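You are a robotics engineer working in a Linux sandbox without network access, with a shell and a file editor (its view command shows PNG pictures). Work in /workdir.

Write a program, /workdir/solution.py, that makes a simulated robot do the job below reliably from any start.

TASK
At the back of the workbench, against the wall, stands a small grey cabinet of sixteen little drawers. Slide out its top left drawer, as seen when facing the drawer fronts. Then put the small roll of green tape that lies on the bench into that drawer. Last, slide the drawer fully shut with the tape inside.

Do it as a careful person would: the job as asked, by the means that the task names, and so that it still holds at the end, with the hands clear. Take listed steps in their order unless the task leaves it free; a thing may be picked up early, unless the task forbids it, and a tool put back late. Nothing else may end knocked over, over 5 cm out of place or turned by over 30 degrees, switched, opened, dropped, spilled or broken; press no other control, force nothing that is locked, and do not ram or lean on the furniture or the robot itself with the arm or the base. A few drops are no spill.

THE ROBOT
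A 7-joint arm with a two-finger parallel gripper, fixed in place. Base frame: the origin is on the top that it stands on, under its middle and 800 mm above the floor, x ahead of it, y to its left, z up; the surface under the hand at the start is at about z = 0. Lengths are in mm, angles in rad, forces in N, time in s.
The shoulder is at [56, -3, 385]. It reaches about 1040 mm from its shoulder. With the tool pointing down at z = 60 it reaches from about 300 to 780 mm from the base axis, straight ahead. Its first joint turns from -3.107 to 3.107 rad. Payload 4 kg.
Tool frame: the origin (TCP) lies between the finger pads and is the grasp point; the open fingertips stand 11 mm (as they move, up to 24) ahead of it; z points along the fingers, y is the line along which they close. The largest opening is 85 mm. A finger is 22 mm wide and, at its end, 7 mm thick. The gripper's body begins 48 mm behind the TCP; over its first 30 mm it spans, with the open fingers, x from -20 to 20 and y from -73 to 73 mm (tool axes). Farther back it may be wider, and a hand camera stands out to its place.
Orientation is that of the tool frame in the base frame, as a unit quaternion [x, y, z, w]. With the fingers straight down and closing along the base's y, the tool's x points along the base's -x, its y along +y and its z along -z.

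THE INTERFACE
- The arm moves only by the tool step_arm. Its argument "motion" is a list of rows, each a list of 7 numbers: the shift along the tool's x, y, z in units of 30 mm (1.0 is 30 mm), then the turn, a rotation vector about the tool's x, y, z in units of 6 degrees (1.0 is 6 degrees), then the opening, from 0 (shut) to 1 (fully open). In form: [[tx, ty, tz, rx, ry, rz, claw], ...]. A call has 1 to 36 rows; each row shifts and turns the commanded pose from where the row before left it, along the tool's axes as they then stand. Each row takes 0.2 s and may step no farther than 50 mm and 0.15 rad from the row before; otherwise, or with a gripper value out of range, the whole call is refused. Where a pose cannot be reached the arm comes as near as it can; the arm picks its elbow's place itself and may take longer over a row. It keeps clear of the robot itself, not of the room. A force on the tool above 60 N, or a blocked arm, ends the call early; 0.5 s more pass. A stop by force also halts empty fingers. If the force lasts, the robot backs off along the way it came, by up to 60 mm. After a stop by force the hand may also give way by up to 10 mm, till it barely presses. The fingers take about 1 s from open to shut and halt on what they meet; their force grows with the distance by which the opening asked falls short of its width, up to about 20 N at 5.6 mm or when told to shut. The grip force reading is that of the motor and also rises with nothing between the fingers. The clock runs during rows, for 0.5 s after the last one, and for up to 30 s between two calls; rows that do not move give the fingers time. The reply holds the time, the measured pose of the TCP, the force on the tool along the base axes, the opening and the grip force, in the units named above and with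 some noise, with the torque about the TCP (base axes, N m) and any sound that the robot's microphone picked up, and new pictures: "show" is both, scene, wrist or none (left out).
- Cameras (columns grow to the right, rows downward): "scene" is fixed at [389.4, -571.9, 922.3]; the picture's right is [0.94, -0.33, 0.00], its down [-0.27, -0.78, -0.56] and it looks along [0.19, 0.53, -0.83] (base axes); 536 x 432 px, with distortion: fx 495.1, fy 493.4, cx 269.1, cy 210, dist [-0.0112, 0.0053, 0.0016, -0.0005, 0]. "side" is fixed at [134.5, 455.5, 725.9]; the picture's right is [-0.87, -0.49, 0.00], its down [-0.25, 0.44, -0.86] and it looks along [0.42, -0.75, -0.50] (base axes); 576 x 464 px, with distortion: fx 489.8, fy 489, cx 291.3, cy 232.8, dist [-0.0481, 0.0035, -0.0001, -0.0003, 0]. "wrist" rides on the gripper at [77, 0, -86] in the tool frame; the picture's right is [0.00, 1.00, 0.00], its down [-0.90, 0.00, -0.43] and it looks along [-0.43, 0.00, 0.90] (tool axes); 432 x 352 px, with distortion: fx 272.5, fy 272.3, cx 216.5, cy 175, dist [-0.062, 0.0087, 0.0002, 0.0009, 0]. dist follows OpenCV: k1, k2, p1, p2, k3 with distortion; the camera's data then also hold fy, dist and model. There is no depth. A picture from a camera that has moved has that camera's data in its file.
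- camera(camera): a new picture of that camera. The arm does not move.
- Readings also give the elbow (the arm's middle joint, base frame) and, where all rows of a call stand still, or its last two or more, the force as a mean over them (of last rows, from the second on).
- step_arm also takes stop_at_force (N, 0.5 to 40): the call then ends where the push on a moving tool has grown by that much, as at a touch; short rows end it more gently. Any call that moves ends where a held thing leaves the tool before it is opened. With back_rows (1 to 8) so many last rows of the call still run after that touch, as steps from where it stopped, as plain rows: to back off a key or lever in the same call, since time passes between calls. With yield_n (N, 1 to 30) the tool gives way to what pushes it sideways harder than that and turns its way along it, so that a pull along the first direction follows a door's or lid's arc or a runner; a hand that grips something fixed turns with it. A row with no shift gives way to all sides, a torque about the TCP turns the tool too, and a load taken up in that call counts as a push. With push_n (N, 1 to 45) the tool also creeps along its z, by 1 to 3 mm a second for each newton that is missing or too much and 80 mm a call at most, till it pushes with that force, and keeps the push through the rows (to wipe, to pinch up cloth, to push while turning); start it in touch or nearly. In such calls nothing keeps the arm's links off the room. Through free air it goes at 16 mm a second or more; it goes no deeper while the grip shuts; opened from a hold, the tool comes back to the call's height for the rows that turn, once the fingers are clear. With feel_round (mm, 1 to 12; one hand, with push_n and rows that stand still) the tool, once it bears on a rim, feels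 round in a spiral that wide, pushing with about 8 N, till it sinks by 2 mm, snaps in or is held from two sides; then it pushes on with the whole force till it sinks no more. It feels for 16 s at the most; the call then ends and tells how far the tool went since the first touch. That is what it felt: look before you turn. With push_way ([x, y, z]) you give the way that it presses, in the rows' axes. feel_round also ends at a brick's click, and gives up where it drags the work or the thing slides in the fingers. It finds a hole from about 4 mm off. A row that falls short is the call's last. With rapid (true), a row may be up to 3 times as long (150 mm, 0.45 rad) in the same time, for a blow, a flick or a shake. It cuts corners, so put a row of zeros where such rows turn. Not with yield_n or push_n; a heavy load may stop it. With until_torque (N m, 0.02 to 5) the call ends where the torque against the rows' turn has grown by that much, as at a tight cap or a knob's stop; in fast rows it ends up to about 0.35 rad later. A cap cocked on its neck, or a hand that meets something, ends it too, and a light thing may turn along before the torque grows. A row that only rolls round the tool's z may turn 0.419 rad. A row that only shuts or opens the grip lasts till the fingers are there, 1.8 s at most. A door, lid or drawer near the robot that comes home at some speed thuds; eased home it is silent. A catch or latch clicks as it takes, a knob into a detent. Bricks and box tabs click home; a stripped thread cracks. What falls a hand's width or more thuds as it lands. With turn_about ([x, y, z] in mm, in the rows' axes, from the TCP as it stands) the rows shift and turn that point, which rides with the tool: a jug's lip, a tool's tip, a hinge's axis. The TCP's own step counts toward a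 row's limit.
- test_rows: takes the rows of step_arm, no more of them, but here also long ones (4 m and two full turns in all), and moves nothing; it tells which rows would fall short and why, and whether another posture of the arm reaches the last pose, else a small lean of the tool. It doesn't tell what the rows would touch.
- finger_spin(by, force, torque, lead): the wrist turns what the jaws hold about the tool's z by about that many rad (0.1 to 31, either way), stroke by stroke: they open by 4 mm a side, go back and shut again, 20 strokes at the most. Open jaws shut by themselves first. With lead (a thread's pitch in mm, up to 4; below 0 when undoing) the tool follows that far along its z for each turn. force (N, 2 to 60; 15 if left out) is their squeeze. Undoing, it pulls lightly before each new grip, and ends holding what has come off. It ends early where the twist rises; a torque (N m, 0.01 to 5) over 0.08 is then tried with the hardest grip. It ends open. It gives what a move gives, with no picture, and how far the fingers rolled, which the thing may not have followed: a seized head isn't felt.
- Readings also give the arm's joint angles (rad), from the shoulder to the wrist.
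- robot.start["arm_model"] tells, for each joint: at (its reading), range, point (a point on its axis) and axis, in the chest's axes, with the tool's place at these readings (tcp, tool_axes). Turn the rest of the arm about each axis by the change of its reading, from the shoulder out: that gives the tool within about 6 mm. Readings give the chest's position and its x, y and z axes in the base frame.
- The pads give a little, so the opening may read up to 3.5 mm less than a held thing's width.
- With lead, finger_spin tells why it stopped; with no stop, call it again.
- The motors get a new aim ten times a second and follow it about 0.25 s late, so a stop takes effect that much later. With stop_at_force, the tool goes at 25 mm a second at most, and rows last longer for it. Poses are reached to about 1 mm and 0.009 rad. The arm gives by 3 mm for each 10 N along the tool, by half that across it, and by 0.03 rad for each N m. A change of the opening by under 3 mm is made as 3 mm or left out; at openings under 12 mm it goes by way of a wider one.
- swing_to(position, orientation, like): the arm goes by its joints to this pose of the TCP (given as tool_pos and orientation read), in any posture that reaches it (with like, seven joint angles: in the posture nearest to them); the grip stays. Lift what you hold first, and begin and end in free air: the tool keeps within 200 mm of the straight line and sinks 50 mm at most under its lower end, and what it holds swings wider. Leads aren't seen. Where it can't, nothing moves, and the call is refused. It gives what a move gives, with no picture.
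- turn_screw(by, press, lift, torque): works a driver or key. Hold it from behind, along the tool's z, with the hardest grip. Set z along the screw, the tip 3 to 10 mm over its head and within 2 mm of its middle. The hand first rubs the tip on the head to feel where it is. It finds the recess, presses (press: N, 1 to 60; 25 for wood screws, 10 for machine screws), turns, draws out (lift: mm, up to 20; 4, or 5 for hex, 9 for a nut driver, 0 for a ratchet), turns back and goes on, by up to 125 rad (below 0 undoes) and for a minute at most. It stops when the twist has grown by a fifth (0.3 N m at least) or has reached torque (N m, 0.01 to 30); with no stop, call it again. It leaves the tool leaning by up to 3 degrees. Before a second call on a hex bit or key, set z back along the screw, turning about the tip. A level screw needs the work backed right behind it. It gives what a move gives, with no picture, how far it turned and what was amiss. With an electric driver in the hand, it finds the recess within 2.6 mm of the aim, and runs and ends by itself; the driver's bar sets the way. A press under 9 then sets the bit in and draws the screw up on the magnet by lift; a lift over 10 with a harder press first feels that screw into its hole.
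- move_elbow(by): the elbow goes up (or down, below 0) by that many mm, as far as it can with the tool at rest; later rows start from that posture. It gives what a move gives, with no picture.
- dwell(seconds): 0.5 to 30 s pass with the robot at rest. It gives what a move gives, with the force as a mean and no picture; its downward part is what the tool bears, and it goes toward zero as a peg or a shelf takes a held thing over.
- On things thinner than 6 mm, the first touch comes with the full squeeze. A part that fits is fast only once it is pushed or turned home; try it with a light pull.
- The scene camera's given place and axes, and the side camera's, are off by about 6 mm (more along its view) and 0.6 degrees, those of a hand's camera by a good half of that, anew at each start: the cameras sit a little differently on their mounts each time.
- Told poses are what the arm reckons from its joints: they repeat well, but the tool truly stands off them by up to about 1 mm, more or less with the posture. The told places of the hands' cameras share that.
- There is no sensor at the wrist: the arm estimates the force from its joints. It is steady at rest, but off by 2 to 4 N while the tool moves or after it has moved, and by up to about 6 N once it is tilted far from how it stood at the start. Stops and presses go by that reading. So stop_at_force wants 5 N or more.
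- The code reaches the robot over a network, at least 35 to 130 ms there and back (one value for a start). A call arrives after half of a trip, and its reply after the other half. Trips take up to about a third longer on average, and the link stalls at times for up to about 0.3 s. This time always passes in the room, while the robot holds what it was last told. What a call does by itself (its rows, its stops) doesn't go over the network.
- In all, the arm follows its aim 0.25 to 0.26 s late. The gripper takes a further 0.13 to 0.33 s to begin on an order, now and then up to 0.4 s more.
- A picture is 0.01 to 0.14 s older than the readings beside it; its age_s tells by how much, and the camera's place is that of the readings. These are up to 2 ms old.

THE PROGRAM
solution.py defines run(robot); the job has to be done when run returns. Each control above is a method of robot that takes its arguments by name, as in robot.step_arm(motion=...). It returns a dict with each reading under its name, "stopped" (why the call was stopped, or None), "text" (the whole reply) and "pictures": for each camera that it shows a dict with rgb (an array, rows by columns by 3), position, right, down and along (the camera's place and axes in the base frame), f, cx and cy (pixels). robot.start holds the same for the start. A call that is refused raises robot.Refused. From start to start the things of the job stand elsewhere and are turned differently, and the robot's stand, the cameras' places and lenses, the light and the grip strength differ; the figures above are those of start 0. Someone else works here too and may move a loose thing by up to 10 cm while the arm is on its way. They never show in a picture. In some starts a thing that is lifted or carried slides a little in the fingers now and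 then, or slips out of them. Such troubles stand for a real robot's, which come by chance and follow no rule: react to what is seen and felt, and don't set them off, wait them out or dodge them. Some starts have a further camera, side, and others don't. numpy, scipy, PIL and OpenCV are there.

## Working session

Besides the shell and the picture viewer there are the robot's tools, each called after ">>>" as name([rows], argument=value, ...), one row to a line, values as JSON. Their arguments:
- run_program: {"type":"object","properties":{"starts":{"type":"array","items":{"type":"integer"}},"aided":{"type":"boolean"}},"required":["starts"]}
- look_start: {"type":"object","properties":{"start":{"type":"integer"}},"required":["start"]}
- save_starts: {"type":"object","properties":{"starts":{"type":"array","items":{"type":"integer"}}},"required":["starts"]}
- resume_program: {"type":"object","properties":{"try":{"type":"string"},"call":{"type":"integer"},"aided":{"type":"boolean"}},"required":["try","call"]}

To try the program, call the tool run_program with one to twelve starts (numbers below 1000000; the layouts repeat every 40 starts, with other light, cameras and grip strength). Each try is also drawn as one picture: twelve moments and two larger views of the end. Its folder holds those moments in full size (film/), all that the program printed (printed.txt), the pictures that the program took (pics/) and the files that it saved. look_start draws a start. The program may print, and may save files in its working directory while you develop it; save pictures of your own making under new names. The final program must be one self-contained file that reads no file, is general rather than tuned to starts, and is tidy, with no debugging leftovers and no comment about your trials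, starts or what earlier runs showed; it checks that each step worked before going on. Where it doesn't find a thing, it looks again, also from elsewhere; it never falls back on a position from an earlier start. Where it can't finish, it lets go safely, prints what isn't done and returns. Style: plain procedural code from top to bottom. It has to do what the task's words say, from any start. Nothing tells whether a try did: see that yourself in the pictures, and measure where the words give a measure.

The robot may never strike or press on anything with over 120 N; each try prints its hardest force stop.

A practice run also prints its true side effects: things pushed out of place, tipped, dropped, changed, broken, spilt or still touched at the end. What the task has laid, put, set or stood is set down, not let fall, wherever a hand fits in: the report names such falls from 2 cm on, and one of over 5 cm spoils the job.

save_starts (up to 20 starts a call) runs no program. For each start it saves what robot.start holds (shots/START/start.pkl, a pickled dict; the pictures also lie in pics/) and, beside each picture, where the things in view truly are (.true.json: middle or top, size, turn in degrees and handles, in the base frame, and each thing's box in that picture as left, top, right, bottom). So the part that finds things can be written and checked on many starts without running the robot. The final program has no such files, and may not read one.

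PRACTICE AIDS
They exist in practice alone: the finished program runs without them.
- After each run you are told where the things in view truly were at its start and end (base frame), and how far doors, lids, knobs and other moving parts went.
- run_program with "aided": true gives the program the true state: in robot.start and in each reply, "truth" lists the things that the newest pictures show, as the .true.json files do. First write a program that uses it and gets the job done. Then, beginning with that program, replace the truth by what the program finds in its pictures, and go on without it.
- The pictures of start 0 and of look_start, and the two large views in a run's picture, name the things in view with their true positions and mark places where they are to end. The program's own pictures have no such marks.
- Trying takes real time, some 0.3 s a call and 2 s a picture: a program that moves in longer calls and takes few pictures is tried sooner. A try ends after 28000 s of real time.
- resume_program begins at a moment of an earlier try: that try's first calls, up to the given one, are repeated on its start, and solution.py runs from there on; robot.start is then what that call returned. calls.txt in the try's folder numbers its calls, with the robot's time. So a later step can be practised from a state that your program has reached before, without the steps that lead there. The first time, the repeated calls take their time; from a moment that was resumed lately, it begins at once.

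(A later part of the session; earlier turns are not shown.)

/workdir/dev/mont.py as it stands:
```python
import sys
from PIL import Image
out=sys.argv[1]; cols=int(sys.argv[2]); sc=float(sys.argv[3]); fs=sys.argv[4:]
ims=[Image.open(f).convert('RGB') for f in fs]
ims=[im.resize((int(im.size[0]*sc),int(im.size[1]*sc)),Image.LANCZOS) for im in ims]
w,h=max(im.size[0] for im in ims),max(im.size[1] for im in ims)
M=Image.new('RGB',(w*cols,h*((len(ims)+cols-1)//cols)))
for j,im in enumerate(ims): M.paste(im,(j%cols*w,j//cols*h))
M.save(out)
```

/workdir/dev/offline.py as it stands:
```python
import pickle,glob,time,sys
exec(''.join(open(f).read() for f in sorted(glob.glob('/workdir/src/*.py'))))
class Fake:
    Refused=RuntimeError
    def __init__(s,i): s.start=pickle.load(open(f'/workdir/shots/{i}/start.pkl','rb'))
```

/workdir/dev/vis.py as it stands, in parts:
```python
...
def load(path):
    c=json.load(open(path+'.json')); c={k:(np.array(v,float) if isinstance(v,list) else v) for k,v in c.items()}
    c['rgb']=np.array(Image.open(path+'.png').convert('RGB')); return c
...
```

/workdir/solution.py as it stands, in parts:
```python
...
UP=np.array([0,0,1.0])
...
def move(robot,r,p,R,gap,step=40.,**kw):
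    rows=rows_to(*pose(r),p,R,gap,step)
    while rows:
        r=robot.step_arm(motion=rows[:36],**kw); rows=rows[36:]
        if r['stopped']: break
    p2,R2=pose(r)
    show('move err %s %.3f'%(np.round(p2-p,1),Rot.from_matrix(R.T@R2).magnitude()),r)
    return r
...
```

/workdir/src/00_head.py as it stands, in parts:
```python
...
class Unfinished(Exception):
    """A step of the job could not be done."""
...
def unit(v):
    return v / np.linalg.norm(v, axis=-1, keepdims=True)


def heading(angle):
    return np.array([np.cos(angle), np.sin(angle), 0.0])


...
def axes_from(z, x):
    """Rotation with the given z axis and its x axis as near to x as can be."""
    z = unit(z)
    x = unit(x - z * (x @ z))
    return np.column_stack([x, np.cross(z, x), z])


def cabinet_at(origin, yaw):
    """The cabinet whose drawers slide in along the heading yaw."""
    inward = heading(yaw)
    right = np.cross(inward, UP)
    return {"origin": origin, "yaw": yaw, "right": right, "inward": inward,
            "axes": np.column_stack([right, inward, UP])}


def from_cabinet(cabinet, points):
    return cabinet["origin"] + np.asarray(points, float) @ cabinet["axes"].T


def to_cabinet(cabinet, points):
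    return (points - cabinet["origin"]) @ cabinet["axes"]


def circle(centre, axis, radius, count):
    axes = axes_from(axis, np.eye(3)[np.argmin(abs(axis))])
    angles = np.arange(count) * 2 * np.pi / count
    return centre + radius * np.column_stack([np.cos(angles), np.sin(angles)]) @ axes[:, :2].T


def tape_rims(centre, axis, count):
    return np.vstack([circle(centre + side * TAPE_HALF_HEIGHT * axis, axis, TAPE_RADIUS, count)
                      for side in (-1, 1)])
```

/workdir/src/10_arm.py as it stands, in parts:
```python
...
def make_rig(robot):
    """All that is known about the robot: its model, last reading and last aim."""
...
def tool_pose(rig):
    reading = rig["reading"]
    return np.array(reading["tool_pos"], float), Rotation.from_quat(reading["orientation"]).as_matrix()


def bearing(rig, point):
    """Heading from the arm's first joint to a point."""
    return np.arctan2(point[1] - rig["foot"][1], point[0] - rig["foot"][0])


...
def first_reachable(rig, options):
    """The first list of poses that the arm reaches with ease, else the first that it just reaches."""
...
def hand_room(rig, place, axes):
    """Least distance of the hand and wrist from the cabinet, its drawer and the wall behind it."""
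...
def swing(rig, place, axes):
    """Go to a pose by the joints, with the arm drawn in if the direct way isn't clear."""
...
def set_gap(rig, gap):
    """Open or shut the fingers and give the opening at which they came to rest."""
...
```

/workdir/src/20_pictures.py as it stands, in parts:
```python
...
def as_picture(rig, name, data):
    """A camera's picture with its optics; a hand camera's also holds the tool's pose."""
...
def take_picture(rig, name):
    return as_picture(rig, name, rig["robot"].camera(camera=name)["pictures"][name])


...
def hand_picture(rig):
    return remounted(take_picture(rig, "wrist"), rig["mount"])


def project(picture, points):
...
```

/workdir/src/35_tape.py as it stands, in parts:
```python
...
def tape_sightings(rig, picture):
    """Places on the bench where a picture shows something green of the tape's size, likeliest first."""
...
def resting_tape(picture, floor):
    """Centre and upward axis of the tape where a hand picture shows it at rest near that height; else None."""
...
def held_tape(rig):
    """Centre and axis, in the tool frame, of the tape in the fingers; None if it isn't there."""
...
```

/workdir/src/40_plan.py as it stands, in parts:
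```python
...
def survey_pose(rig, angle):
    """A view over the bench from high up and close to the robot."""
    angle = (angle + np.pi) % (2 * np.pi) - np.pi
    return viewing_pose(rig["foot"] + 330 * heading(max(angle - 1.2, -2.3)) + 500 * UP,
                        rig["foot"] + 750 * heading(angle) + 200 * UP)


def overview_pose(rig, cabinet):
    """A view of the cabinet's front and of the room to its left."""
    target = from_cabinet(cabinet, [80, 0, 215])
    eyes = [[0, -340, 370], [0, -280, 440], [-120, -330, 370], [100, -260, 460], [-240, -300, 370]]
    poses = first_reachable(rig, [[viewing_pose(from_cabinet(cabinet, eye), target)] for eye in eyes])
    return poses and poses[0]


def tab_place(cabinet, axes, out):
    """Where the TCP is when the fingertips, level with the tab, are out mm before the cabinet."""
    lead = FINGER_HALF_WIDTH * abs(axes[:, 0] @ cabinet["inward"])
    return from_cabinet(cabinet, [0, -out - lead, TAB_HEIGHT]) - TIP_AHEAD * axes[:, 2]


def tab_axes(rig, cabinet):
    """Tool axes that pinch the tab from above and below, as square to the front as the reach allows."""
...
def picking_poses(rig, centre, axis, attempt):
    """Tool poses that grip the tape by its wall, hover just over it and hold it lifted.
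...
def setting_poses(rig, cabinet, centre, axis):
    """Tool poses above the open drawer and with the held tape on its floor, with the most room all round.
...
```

```bash
cd /workdir && sed -i 's/    eyes = .*/    eyes = [[0, -340, 370], [-120, -330, 370], [110, -340, 380], [60, -290, 440], [-240, -300, 370]]/' src/40_plan.py && cat > src/50_job.py <<'E'
# ---------------------------------------------------------------- the steps of the job

def tips_out(rig, axes):
    """How far the fingertips stand before the cabinet's front."""
    cabinet = rig["cabinet"]
    return (tab_place(cabinet, axes, 0) - tool_pose(rig)[0]) @ cabinet["inward"]


def face_drawer(rig, axes):
    """Bring the hand level with the tab, clear of the drawer however far that is out."""
    if not swing(rig, tab_place(rig["cabinet"], axes, DRAWER_TRAVEL + 45), axes):
        raise Unfinished("the arm couldn't get in front of the drawer")


def feel_shut_front(rig, axes):
    """Touch the shut drawer's front with a fingertip on either side of its tab; tell where that was."""
    cabinet = rig["cabinet"]
    set_gap(rig, TAB_GAP)
    move(rig, tab_place(cabinet, axes, TAB_LENGTH + 12), axes)
    for force in (7, 11):
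        touched = not move(rig, tab_place(cabinet, axes, -10), axes, step=2, force=force)
        if touched and tips_out(rig, axes) < 8:
            return tips_out(rig, axes)
    raise Unfinished("the drawer's front wasn't felt where it was seen")


def pull_drawer(rig, axes):
    """Pinch the tab and slide the drawer out to its stop."""
    cabinet = rig["cabinet"]
    for _ in range(4):
        move(rig, tab_place(cabinet, axes, rig["drawer_out"] + 2), axes, step=3, force=8)
        if not 1.2 < set_gap(rig, 0) < 7:
            set_gap(rig, TAB_GAP)
            rig["drawer_out"] = max(0.0, rig["drawer_out"] - 12)
            continue
        move(rig, tab_place(cabinet, axes, DRAWER_TRAVEL - 6), axes, step=5, force=40)
        for force in (9, 18):
            move(rig, tab_place(cabinet, axes, DRAWER_TRAVEL + 8), axes, step=2, force=force)
            if tips_out(rig, axes) > DRAWER_TRAVEL:
                break
        held = rig["reading"]["finger_gap"] > 1.2
        set_gap(rig, TAB_GAP)
        rig["drawer_out"] = float(np.clip(tips_out(rig, axes) - (0 if held else TAB_LENGTH), 0, DRAWER_TRAVEL))
        if held and rig["drawer_out"] > DRAWER_TRAVEL - 2:
            move(rig, tab_place(cabinet, axes, DRAWER_TRAVEL + 45), axes, step=15)
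            return
    raise Unfinished("the drawer didn't come out")


def tape_at(rig, place):
    """Look down on a place from close by; give the tape's centre and axis if it is there."""
    options = []
    for height, side, back in product([160, 380], np.radians([90, 45, 0, -45, -90]), [50, 120]):
        camera_side = heading(bearing(rig, place) + side)
        pose = (place * [1, 1, 0] + back * camera_side + 20 * heading(bearing(rig, place)) + height * UP,
                axes_from(-UP, camera_side))
        if hand_room(rig, *pose) > 30:
            options.append([pose])
    poses = first_reachable(rig, options)
    if poses is None or not swing(rig, *poses[0]):
        return None
    return resting_tape(hand_picture(rig), 0.0)


def find_tape(rig):
    """Centre and axis of the tape on the bench: first by the cameras as they stand, then by looking round."""
    set_gap(rig, WIDE_GAP)
    for angle in [None, 0]:
        for name in rig["cameras"]:
            for place in tape_sightings(rig, take_picture(rig, name))[:2]:
                tape = tape_at(rig, place)
                if tape:
                    return tape
    raise Unfinished("the tape wasn't found")


def pick_tape(rig, attempt):
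    """Take the tape by its wall, one finger in its core; give its pose in the hand, or None."""
    tape = find_tape(rig)
    rig["gap"] = WALL_GAP
    for look in range(3):
        poses = picking_poses(rig, *tape, attempt)
        if poses is None:
            raise Unfinished("the tape lies where the hand can't take it")
        grip, hover, lifted = poses
        if hover[1][:, 0] @ rig["aim"][1][:, 0] < 0.9 and not swing(rig, *lifted):
            return None
        move(rig, *hover, step=25)
        aimed, tape = tape, resting_tape(hand_picture(rig), 0.0)
        if tape is None or np.linalg.norm(tape[0] - aimed[0]) < 6:
            break
    if tape is not None and np.linalg.norm(tape[0] - aimed[0]) < 6:
        shift = tape[0] - aimed[0] + hover[0] - tool_pose(rig)[0]
        move(rig, hover[0] + shift + 12 * hover[1][:, 2])
        move(rig, grip[0] + shift, step=4, force=8)
        if np.linalg.norm(tool_pose(rig)[0] - grip[0] - shift) < 5 and not 10 < set_gap(rig, 0) < 24:
            set_gap(rig, WALL_GAP)
    move(rig, *lifted, step=20)
    return held_tape(rig) if rig["gap"] == 0 else None


def tape_in_drawer(rig):
    """Whether the hand camera, from over the open drawer, shows the tape lying inside it."""
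    tape = resting_tape(hand_picture(rig), DRAWER_FLOOR)
    if tape is None:
        return False
    x, y, z = to_cabinet(rig["cabinet"], tape_rims(*tape, 24)).T
    return abs(x).max() < DRAWER_HALF_WIDTH + 5 and y.min() > -DRAWER_TRAVEL - 5 and z.max() < DRAWER_RIM


def set_tape_down(rig, held):
    """Carry the tape over the drawer and set it on the drawer's floor; tell whether it lies there."""
    cabinet = rig["cabinet"]
    poses = setting_poses(rig, cabinet, *held)
    if poses is None:
        raise Unfinished("the inside of the drawer is out of reach")
    high, low = poses
    before = high[0] - 150 * cabinet["inward"]
    if not swing(rig, before, high[1]):
        return False
    move(rig, *high, step=25)
    for force in (7, 9, 11):
        seen, held = held, held_tape(rig)
        if held is None:
            break
        if np.linalg.norm(held[0] - seen[0]) > 1.5 or held[1] @ seen[1] < 0.998:
            high, low = setting_poses(rig, cabinet, *held) or poses
            move(rig, *high)
        nearly = low[0] + 8 * UP
        if move(rig, nearly, low[1], step=5, force=force):
            move(rig, low[0] - 6 * UP, low[1], step=2, force=force)
        print("down", (tool_pose(rig)[0] - low[0]).round(1), rig["dbg"])  # DEV
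        if tool_pose(rig)[0][2] < low[0][2] + 5:
            set_gap(rig, RELEASE_GAP)
        move(rig, *high, step=10)
        if rig["gap"] > 0:
            break
    if rig["gap"] == 0 and rig["reading"]["finger_gap"] > 6:
        raise Unfinished("the tape met something before it reached the drawer's floor")
    set_gap(rig, WIDE_GAP)
    inside = tape_in_drawer(rig)
    move(rig, before, high[1])
    return inside


def push_drawer_shut(rig, axes):
    """Push on the drawer's front till it is felt where it was when shut, and draw the hand back."""
    cabinet = rig["cabinet"]
    face_drawer(rig, axes)
    set_gap(rig, TAB_GAP)
    move(rig, tab_place(cabinet, axes, 12), axes, step=5, force=25)
    for force in (12, 24, 40):
        move(rig, tab_place(cabinet, axes, -6 - force / 3), axes, step=1.5, force=force)
        rig["drawer_out"] = max(0.0, tips_out(rig, axes))
        print("shut at", round(tips_out(rig, axes), 2))  # DEV
        if rig["drawer_out"] < 1.0:
            break
    move(rig, tab_place(cabinet, axes, DRAWER_TRAVEL + 45), axes, step=20)
    if rig["drawer_out"] > 2.0:
        raise Unfinished(f"the drawer stopped {rig['drawer_out']:.0f} mm short of shut")


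def run(robot):
    rig = make_rig(robot)
    try:
        axes = locate_cabinet(rig)
        front = feel_shut_front(rig, axes)
        print("front felt at", round(front, 2))  # DEV
        rig["cabinet"]["origin"] -= front * rig["cabinet"]["inward"]
        pull_drawer(rig, axes)
        for attempt in range(6):
            held = pick_tape(rig, attempt)
            if held and set_tape_down(rig, held):
                break
        else:
            raise Unfinished("the tape couldn't be brought into the drawer")
        push_drawer_shut(rig, axes)
        print("Done")
    except (Unfinished, robot.Refused) as trouble:
        print("Not done:", trouble)
E
cat > dev/log.py <<'E'

# ---- development logging
import json as _json
_LOG=open('log.txt','w')
_print=print
def print(*a): _print(*a,file=_LOG,flush=True)
np.set_printoptions(precision=2,suppress=True,linewidth=200)
class _Spy:
    def __init__(s,r): s.r=r; s.start=r.start; s.Refused=r.Refused; s.n=0; s.last=r.start; s.k=0
    def __getattr__(s,name):
        f=getattr(s.r,name)
        def g(**kw):
            s.n+=1
            try: r=f(**kw)
            except s.Refused as e:
                print(s.n,name,'REFUSED',e); raise
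            if 'tool_pos' in r:
                s.last=r
                extra=[l for l in r['text'].split('\n') if l.startswith('heard')]
                print(' ',s.n,name[:5],kw.get('stop_at_force',''),'t',r['clock'],r['tool_pos'],'F',r['force'],'g',r['finger_gap'],np.array(r['joint angles']) if name=='swing_to' else '',(r['stopped'] or '')[:110],*extra)
            elif name=='camera':
                import pickle
                s.k+=1; print(' ',s.n,'picture',s.k,kw['camera'])
                pickle.dump((kw['camera'],r['pictures'][kw['camera']],{k:s.last[k] for k in('tool_pos','orientation','finger_gap')}),open('p%02d.pkl'%s.k,'wb'))
            return r
        return g
_run=run
def run(robot):
    _run(_Spy(robot))
    _print(open('log.txt').read().strip().split('\n')[-1][:200])
E
cat > dev/aid.py <<'E'

def locate_cabinet(rig):
    dr=[x for x in rig['robot'].start['truth'] if x['name']=='top left small parts cabinet drawer'][0]
    d=unit(-np.array(dr['axis'])); c=cabinet_at(np.array(dr['handles'][0])*[1,1,0]+8*d,np.arctan2(d[1],d[0]))
    p,R=rig['aim']
    move(rig,rig['foot']+290*heading(bearing(rig,p))+UP*max(p[2],440))
    swing(rig,*survey_pose(rig,bearing(rig,c['origin']))); hand_picture(rig)
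    rig['cabinet']=c
    swing(rig,*overview_pose(rig,c)); hand_picture(rig)
    axes=tab_axes(rig,c); face_drawer(rig,axes); hand_picture(rig)
    move(rig,tab_place(c,axes,50),axes); hand_picture(rig)
    return axes
E
cat src/*.py dev/aid.py dev/log.py > solution.py; python3 -m py_compile solution.py
```

```text
(no output)
```

>>> run_program(starts=[6,11,8], aided=true)

```text
start 6: the program ran to its end; ended at 58 s after 30 calls; force stops 0; side effects: none; picture: runs/004_start6/film.png
truly, at the start (base frame, mm): top left small parts cabinet drawer middle [224.0, 514.0, 248.0], slid to 0.0 (shut 0.0, open 125.0); insulating tape middle [-169.0, -74.0, 10.0], turned 47.0 degrees; top second small parts cabinet drawer middle [321.0, 514.0, 248.0], slid to 0.0 (shut 0.0, open 125.0); top third small parts cabinet drawer middle [418.0, 514.0, 248.0], slid to 0.0 (shut 0.0, open 125.0); second left small parts cabinet drawer middle [224.0, 514.0, 175.0], slid to 0.0 (shut 0.0, open 125.0); second second small parts cabinet drawer middle [321.0, 514.0, 175.0], slid to 0.0 (shut 0.0, open 125.0); second third small parts cabinet drawer middle [418.0, 514.0, 175.0], slid to 0.0 (shut 0.0, open 125.0); top right small parts cabinet drawer middle [515.0, 514.0, 248.0], slid to 0.0 (shut 0.0, open 125.0)
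truly, at the end (base frame, mm): top left small parts cabinet drawer middle [224.0, 389.0, 248.0], slid to 124.8 (shut 0.0, open 125.0); insulating tape middle [-163.0, 19.0, 10.0], turned 49.0 degrees; top left small parts cabinet drawer inside top [224.0, 391.0, 231.0], turned 0.0 degrees; right bench drawer middle [-130.0, 33.0, -114.0], slid to 0.0 (shut 0.0, open 330.0); M8 nut middle [-213.0, 176.0, 57.0], turned 94.0 degrees; M8 nut middle [-243.0, 191.0, 26.0], turned 94.0 degrees; short strap of the bolted bracket middle [-219.0, 241.0, 26.0], turned 94.0 degrees; long strap of the bolted bracket middle [-228.0, 247.0, 32.0], turned 94.0 degrees; bolted bracket middle [-224.0, 249.0, 32.0], turned 94.0 degrees; scuffed angle middle [-55.0, 249.0, 25.0], turned 93.0 degrees; M8 nut middle [-250.0, 287.0, 26.0], turned 94.0 degrees; short strap of the nutless bracket middle [-421.0, 243.0, 26.0], turned 84.0 degrees; M8 nut middle [-223.0, 319.0, 57.0], turned 94.0 degrees; 13 mm spanner middle [50.0, 230.0, 4.0], turned 94.0 degrees; nutless bracket middle [-424.0, 251.0, 32.0], turned 84.0 degrees
truly, parts that move: top left small parts cabinet drawer slides from 0 (shut) to 125 (open) mm: 0 at the start, 0 to 124.8 on the way, 124.8 at the end; top second small parts cabinet drawer slides from 0 (shut) to 125 (open) mm: 0 at the start, 0 to 0 on the way, 0 at the end; top third small parts cabinet drawer slides from 0 (shut) to 125 (open) mm: 0 at the start, 0 to 0 on the way, 0 at the end; second left small parts cabinet drawer slides from 0 (shut) to 125 (open) mm: 0 at the start, 0 to 0 on the way, 0 at the end; second second small parts cabinet drawer slides from 0 (shut) to 125 (open) mm: 0 at the start, 0 to 0 on the way, 0 at the end; second third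 small parts cabinet drawer slides from 0 (shut) to 125 (open) mm: 0 at the start, 0 to 0 on the way, 0 at the end; top right small parts cabinet drawer slides from 0 (shut) to 125 (open) mm: 0 at the start, 0 to 0 on the way, 0 at the end; third second small parts cabinet drawer slides from 0 (shut) to 125 (open) mm: 0 at the start, 0 to 0 on the way, 0 at the end
Not done: the tape lies where the hand can't take it

start 11: the program ran to its end; ended at 119 s after 51 calls; force stops 0; side effects: none; picture: runs/004_start11/film.png
truly, at the start (base frame, mm): top left small parts cabinet drawer middle [946.0, -220.0, 248.0], slid to 0.0 (shut 0.0, open 125.0); insulating tape middle [286.0, -262.0, 10.0], turned 21.0 degrees; short strap of the nutless bracket middle [299.0, 45.0, 26.0], turned 39.0 degrees; long strap of the nutless bracket middle [298.0, 55.0, 32.0], turned 39.0 degrees; nutless bracket middle [302.0, 54.0, 32.0], turned 39.0 degrees; short strap of the three-nut bracket middle [150.0, 190.0, 26.0], turned 53.0 degrees; three-nut bracket middle [151.0, 199.0, 32.0], turned 53.0 degrees; long strap of the three-nut bracket middle [147.0, 200.0, 32.0], turned 53.0 degrees; M8 nut middle [157.0, 245.0, 26.0], turned 53.0 degrees; long strap of the bolted bracket middle [438.0, -89.0, 32.0], turned 49.0 degrees; short strap of the bolted bracket middle [440.0, -99.0, 26.0], turned 49.0 degrees; bolted bracket middle [442.0, -90.0, 32.0], turned 49.0 degrees
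truly, at the end (base frame, mm): top left small parts cabinet drawer middle [946.0, -220.0, 248.0], slid to -0.0 (shut 0.0, open 125.0); insulating tape middle [957.0, -222.0, 240.0], turned -72.0 degrees; top left small parts cabinet drawer inside top [948.0, -218.0, 231.0], turned -45.0 degrees; paint brush middle [764.0, -382.0, 8.0], turned 47.0 degrees; wire brush middle [721.0, -311.0, 20.0], turned 42.0 degrees; tin of touch-up primer middle [827.0, -460.0, 14.0], turned 45.0 degrees; second left small parts cabinet drawer middle [946.0, -220.0, 175.0], slid to 0.0 (shut 0.0, open 125.0); top second small parts cabinet drawer middle [1015.0, -288.0, 248.0], slid to 0.0 (shut 0.0, open 125.0); second second small parts cabinet drawer middle [1015.0, -288.0, 175.0], slid to 0.0 (shut 0.0, open 125.0); 13 mm spanner middle [622.0, -297.0, 4.0], turned 49.0 degrees; third left small parts cabinet drawer middle [946.0, -220.0, 102.0], slid to 0.0 (shut 0.0, open 125.0); third second small parts cabinet drawer middle [1015.0, -288.0, 102.0], slid to 0.0 (shut 0.0, open 125.0); top third small parts cabinet drawer middle [1084.0, -357.0, 248.0], slid to 0.0 (shut 0.0, open 125.0); second third small parts cabinet drawer middle [1084.0, -357.0, 175.0], slid to 0.0 (shut 0.0, open 125.0); cotton rag middle [925.0, -569.0, 1.0], its own corners [[934.0, -728.0, 1.0], [1079.0, -591.0, 1.0], [916.0, -419.0, 1.0], [772.0, -553.0, 2.0]], 100% lying open; bottom left small parts cabinet drawer middle [946.0, -220.0, 29.0], slid to 0.0 (shut 0.0, open 125.0)
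truly, parts that move: top left small parts cabinet drawer slides from 0 (shut) to 125 (open) mm: 0 at the start, 0 to 124.8 on the way, -0 at the end; top second small parts cabinet drawer slides from 0 (shut) to 125 (open) mm: 0 at the start, 0 to 0 on the way, 0 at the end; second left small parts cabinet drawer slides from 0 (shut) to 125 (open) mm: 0 at the start, 0 to 0 on the way, 0 at the end; second second small parts cabinet drawer slides from 0 (shut) to 125 (open) mm: 0 at the start, 0 to 0 on the way, 0 at the end; third left small parts cabinet drawer slides from 0 (shut) to 125 (open) mm: 0 at the start, 0 to 0 on the way, 0 at the end; top third small parts cabinet drawer slides from 0 (shut) to 125 (open) mm: 0 at the start, 0 to 0 on the way, 0 at the end; third second small parts cabinet drawer slides from 0 (shut) to 125 (open) mm: 0 at the start, 0 to 0 on the way, 0 at the end; second third small parts cabinet drawer slides from 0 (shut) to 125 (open) mm: 0 at the start, 0 to 0 on the way, 0 at the end
Done

start 8: the program ran to its end; ended at 92 s after 50 calls; force stops 0; side effects: insulating tape is still touched; picture: runs/004_start8/film.png
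truly, at the start (base frame, mm): top left small parts cabinet drawer middle [514.0, -624.0, 248.0], slid to 0.0 (shut 0.0, open 125.0); insulating tape middle [3.0, -267.0, 10.0], turned -49.0 degrees; top left small parts cabinet drawer inside top [516.0, -624.0, 231.0], turned -90.0 degrees
truly, at the end (base frame, mm): top left small parts cabinet drawer middle [389.0, -624.0, 248.0], slid to 124.6 (shut 0.0, open 125.0); insulating tape middle [398.0, -620.0, 316.0], turned -135.0 degrees; top left small parts cabinet drawer inside top [391.0, -624.0, 231.0], turned -90.0 degrees; top second small parts cabinet drawer middle [514.0, -721.0, 248.0], slid to 0.0 (shut 0.0, open 125.0); second left small parts cabinet drawer middle [514.0, -624.0, 175.0], slid to 0.0 (shut 0.0, open 125.0); second second small parts cabinet drawer middle [514.0, -721.0, 175.0], slid to 0.0 (shut 0.0, open 125.0); top third small parts cabinet drawer middle [514.0, -818.0, 248.0], slid to 0.0 (shut 0.0, open 125.0); third left small parts cabinet drawer middle [514.0, -624.0, 102.0], slid to 0.0 (shut 0.0, open 125.0); third second small parts cabinet drawer middle [514.0, -721.0, 102.0], slid to 0.0 (shut 0.0, open 125.0); second third small parts cabinet drawer middle [514.0, -818.0, 175.0], slid to 0.0 (shut 0.0, open 125.0); wire brush middle [290.0, -530.0, 20.0], turned -3.0 degrees; bottom left small parts cabinet drawer middle [514.0, -624.0, 29.0], slid to 0.0 (shut 0.0, open 125.0); third third small parts cabinet drawer middle [514.0, -818.0, 102.0], slid to 0.0 (shut 0.0, open 125.0); top right small parts cabinet drawer middle [514.0, -916.0, 248.0], slid to 0.0 (shut 0.0, open 125.0); paint brush middle [270.0, -610.0, 8.0], turned 2.0 degrees; bottom second small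 parts cabinet drawer middle [514.0, -721.0, 29.0], slid to 0.0 (shut 0.0, open 125.0)
truly, parts that move: top left small parts cabinet drawer slides from 0 (shut) to 125 (open) mm: 0 at the start, 0 to 124.8 on the way, 124.6 at the end; top second small parts cabinet drawer slides from 0 (shut) to 125 (open) mm: 0 at the start, 0 to 0 on the way, 0 at the end; second left small parts cabinet drawer slides from 0 (shut) to 125 (open) mm: 0 at the start, 0 to 0 on the way, 0 at the end; second second small parts cabinet drawer slides from 0 (shut) to 125 (open) mm: 0 at the start, 0 to 0 on the way, 0 at the end; top third small parts cabinet drawer slides from 0 (shut) to 125 (open) mm: 0 at the start, 0 to 0 on the way, 0 at the end; second third small parts cabinet drawer slides from 0 (shut) to 125 (open) mm: 0 at the start, 0 to 0 on the way, 0 at the end; third left small parts cabinet drawer slides from 0 (shut) to 125 (open) mm: 0 at the start, 0 to 0 on the way, 0 at the end; third second small parts cabinet drawer slides from 0 (shut) to 125 (open) mm: 0 at the start, 0 to 0 on the way, 0 at the end
Not done: the tape met something before it reached the drawer's floor
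```

```bash
cd /workdir/runs; tail -n 9 004_start6/log.txt | cut -c1-150; echo; tail -n 27 004_start8/log.txt | sed 's/np.float64//g' | cut -c1-130; echo; grep -E "^(held|rest|down|shut|front)" 004_start11/log.txt | sed 's/np.float64//g'; ls 004_start8/pics | grep png | tr '\n' ' '
python3 ../dev/mont.py /tmp/a.png 4 0.85 $(ls 004_start6/pics/*wrist.png | tail -n 1) $(ls 004_start6/film/*.png | tail -n 1) $(ls 004_start8/pics/*wrist.png | tail -n 4 | head -n 2)
```

```text
  26 picture 6 wrist
resting 0.95 [-169.1  -73.5   13.9] [ 0.   -0.06  1.  ]
  27 step_  t 56.0 [-188.9, -83.2, 67.9] F [2.5, 0.0, -1.4] g 36.3  
  28 picture 7 wrist
resting 0.99 [-167.6  -47.2   17.7] [ 0.03  0.06 -1.  ]
  29 step_  t 57.7 [-190.3, -54.7, 71.1] F [2.5, -1.3, -3.3] g 36.3  
  30 picture 8 wrist
resting 1.0 [-165.3   25.2    9.5] [-0. -0.  1.]
Not done: the tape lies where the hand can't take it

  32 step_ 8 t 56.7 [3.4, -290.1, 33.4] F [0.0, -0.3, 1.0] g 36.0  
  33 step_  t 58.0 [3.1, -289.9, 33.2] F [0.2, -0.7, 0.9] g 16.4  
  34 step_  t 58.8 [3.0, -289.9, 33.2] F [0.3, -0.7, 1.0] g 16.4  
  35 step_  t 60.9 [3.1, -289.4, 175.4] F [-0.5, -0.1, -1.6] g 16.4  
  36 picture 9 wrist
held 0.88 [  5.1 -20.1  18. ] [-0.03  0.01 -1.  ]
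  37 swing  t 67.1 [224.3, -617.5, 339.0] F [-1.3, -1.3, -0.3] g 16.4 [-1.31  0.81  0.03  0.85 -0.04  1.42 -0.24] 
  38 step_  t 68.9 [374.9, -618.3, 338.9] F [-0.7, -0.8, -2.0] g 16.4  
  39 picture 10 wrist
held 0.84 [  4.7 -20.3  18.9] [-0.05 -0.02 -1.  ]
  40 step_ 7 t 72.5 [374.8, -618.8, 267.0] F [0.4, -0.7, -0.3] g 16.1  
  41 step_ 7 t 74.1 [375.2, -618.7, 265.4] F [0.1, -0.4, 0.8] g 16.1  stopped in row 5: the force on the tool changed by as much a
down [0.  0.3 5.9] ((8.79910071921618), (10.075219541264055), 0, 0, 0, array([ -5.  , -64.  , 259.53]))
  42 step_  t 76.3 [374.8, -618.7, 340.2] F [-0.1, -0.8, -2.0] g 16.1  
  43 picture 11 wrist
held 0.83 [  4.4 -20.   18.6] [-0.05 -0.02 -1.  ]
  44 step_ 9 t 79.9 [375.2, -619.4, 267.9] F [-1.0, -0.1, 0.0] g 16.1  
  45 step_ 9 t 81.7 [375.5, -619.8, 265.3] F [-1.7, -0.4, 0.8] g 16.1  stopped in row 6: the force on the tool changed by as much 
down [ 0.3 -0.8  5.8] ((8.79910071921618), (10.075219541264055), 0, 0, 0, array([ -5.  , -64.  , 259.53]))
  46 step_  t 83.8 [374.9, -617.9, 339.7] F [-0.1, -0.6, -0.6] g 16.1  
  47 picture 12 wrist
held 0.84 [  4.9 -20.   18.4] [-0.05 -0.02 -1.  ]
  48 step_ 11 t 87.5 [374.7, -618.7, 267.2] F [-0.2, -0.6, -1.0] g 16.1  
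  49 step_ 11 t 89.5 [374.8, -618.7, 265.0] F [-0.3, -0.8, -0.8] g 16.1  stopped in row 7: the force on the tool changed by as muc
down [-0.4  0.3  5.5] ((8.79910071921618), (10.075219541264055), 0, 0, 0, array([ -5.  , -64.  , 259.53]))
  50 step_  t 91.7 [375.2, -617.9, 338.5] F [-1.2, 0.0, -0.8] g 16.1  
Not done: the tape met something before it reached the drawer's floor

front felt at 0.4
resting 0.84 [ 281.2 -262.    11.6] [0.08 0.05 1.  ]
resting 0.98 [ 283.7 -261.2   14.5] [0.05 0.02 1.  ]
held 0.8 [ -0.  -22.9  20.1] [-0.03  0.05 -1.  ]
held 0.83 [  0.7 -23.1  20. ] [-0.07  0.02 -1.  ]
down [-0.   0.1  4.1] ((3.5992819418816246), (5.610612290561242), 28, -20, 0, array([ -5.  , -70.  , 271.83]))
resting 1.0 [ 860.9 -313.7  247.2] [-0.    0.02  1.  ]
shut at -0.0
000_scene.png 000_side.png 000_wrist.png 005_wrist.png 007_wrist.png 010_wrist.png 012_wrist.png 027_scene.png 032_wrist.png 035_wrist.png 037_wrist.png 044_wrist.png 048_wrist.png 053_wrist.png 058_wrist.png 
```

View /tmp/a.png

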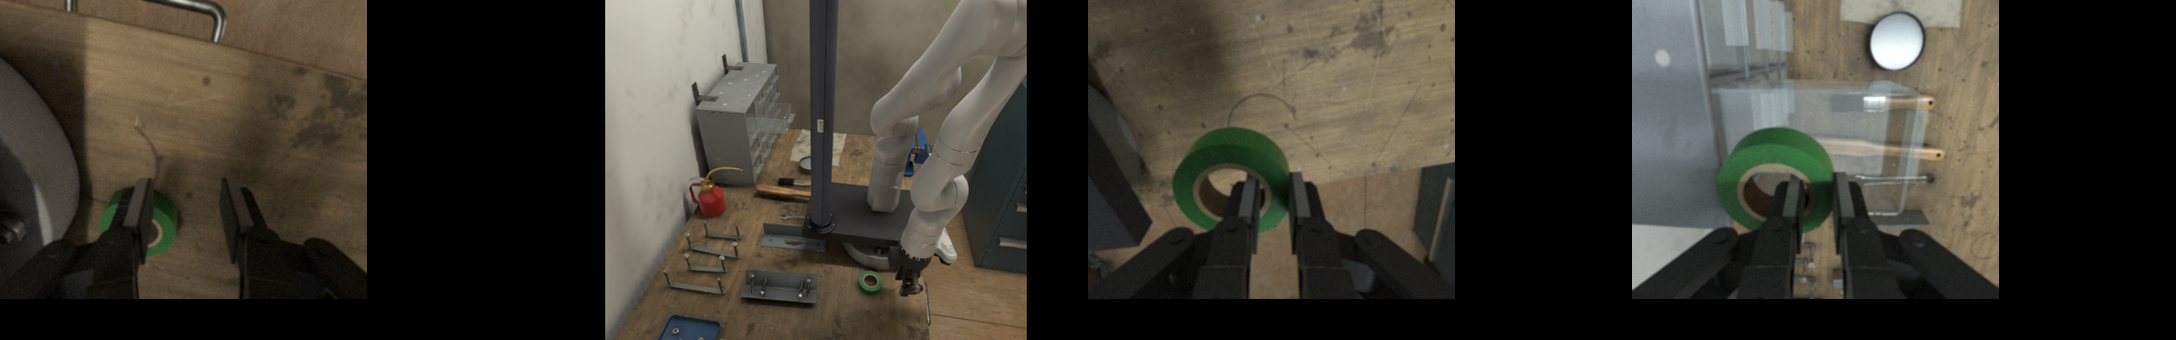

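```bash
cd /workdir && cat >> dev/offline.py <<'E'
import json
from PIL import Image
np.set_printoptions(precision=2,suppress=True,linewidth=200)
def pic(run,k):
    n,d,r=pickle.load(open(f'/workdir/runs/{run}/p{k:02d}.pkl','rb'))
    return as_picture({'reading':r},n,d)
def true_cab(i):
    t=json.load(open(f'/workdir/shots/{i%40}/pics/000_scene.true.json'))['things'][0]
    d=unit(-np.array(t['axis'])); c=cabinet_at(np.zeros(3),np.arctan2(d[1],d[0]))
    lat=np.array(t['handles'][0])@c['right']
    c['origin']=c['right']*(np.round((lat-24.4)/50)*50+24.4)+439*d; return c
def rectify(p,c,ar,br,s,y=0):
    A,B=np.meshgrid(np.arange(ar[0],ar[1],1/s),np.arange(br[1],br[0],-1/s))
    px=project(p,from_cabinet(c,np.stack([A,A*0+y,B],-1))).astype(np.float32)
    return cv2.remap(p['rgb'],px[...,0],px[...,1],cv2.INTER_CUBIC).clip(0,255).astype(np.uint8)
def save(ims,cols,f='/tmp/a.png'):
    ims=[np.asarray(i).clip(0,255).astype(np.uint8) for i in ims]
    while len(ims)%cols: ims.append(ims[0]*0)
    Image.fromarray(np.vstack([np.hstack(ims[k:k+cols]) for k in range(0,len(ims),cols)])).save(f)
E
cat > /tmp/t.py <<'E'
exec(open('/workdir/dev/offline.py').read())
save([pic(f'004_start{i}',k)['rgb'] for i in (6,8,11) for k in (1,2,3,4)],4)
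E
python3 /tmp/t.py
```

```text
(no output)
```

View /tmp/a.png

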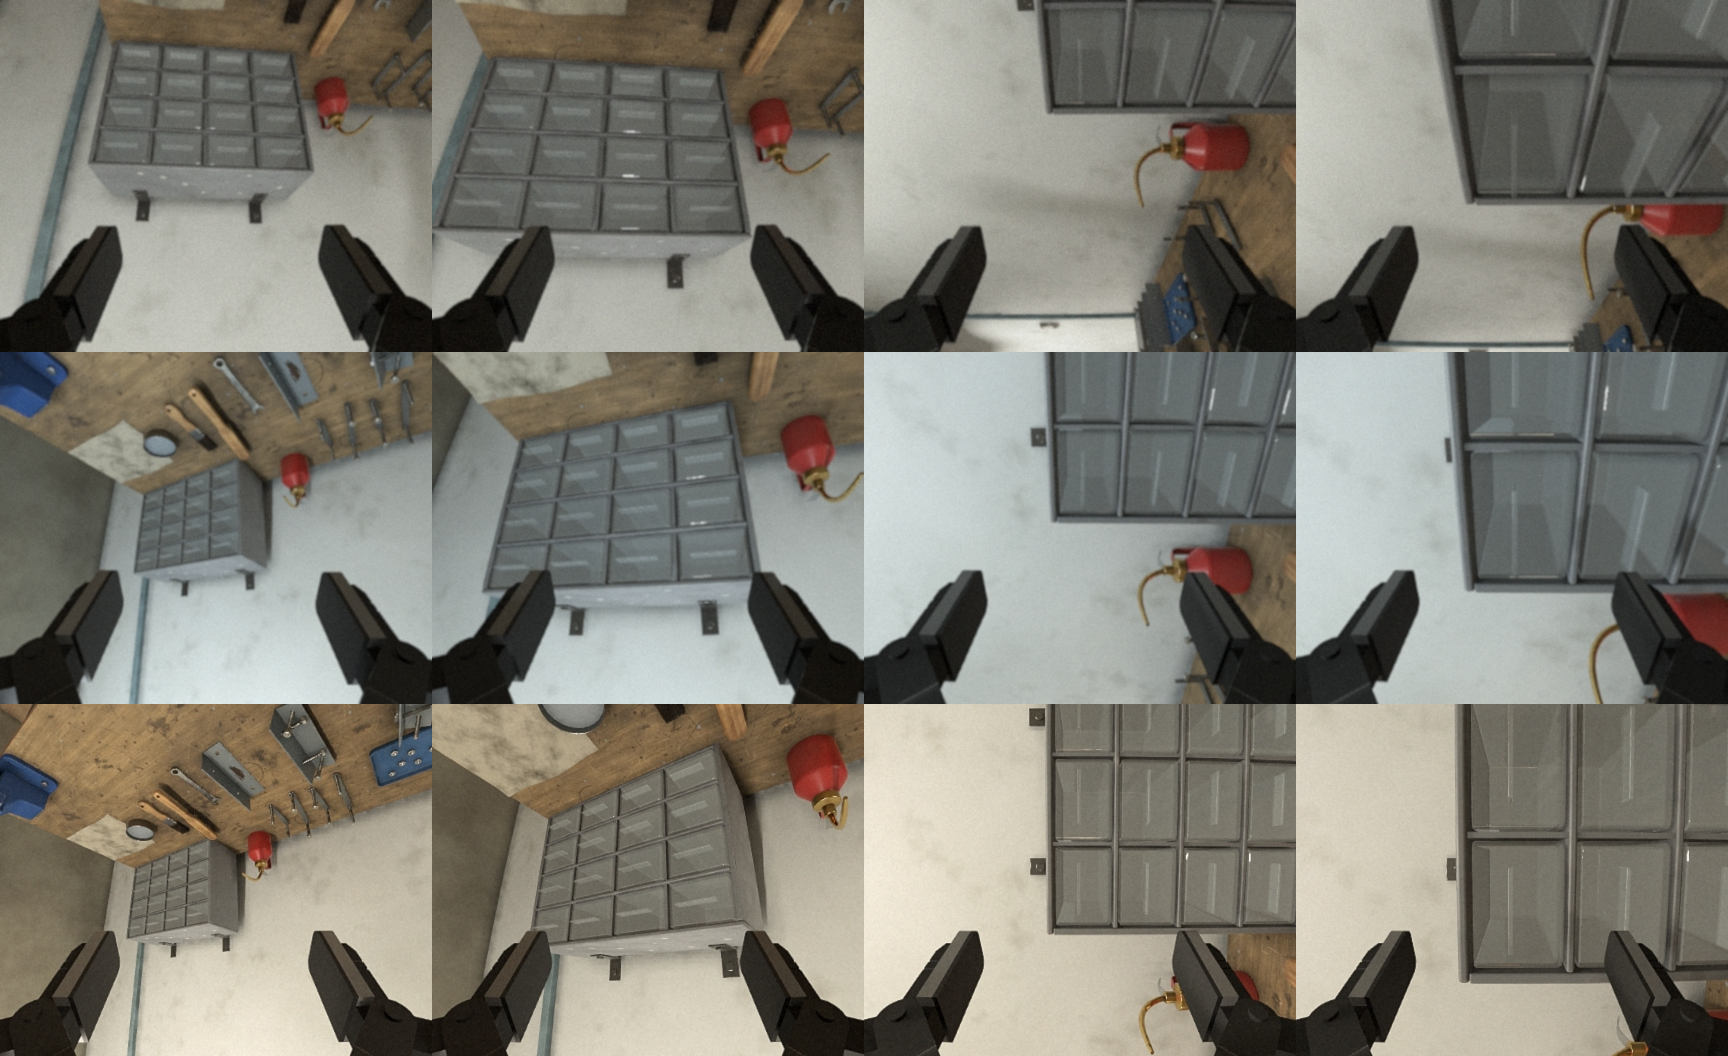

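```bash
cd /workdir && cat > /tmp/t.py <<'E'
exec(open('/workdir/dev/offline.py').read())
ims=[]
for i in (8,11):
    p=pic(f'004_start{i}',3); t,R=p['tool']
    im=cv2.resize((255*(p['rgb']/255)**0.6)[205:345,40:140].astype(np.uint8),None,fx=4,fy=4,interpolation=cv2.INTER_CUBIC)
    for P in [[x,-42.5-y,z] for x in(-11,11) for y in (0,7) for z in (11,-26)]:
        q=(project(p,t+R@P)-[40,205]+0.5)*4-0.5; cv2.circle(im,tuple(q.round().astype(int)),2,(255,0,0),-1)
    ims.append(im)
for i in (8,11):
    r=[rectify(pic(f'004_start{i}',k),true_cab(i),(-70,90),(196,308),2.5).astype(float) for k in (2,4)]
    ims.append(np.vstack([(x-np.median(x))*2.5+128 for x in r]))
save(ims,4)
E
python3 /tmp/t.py
```

```text
(no output)
```

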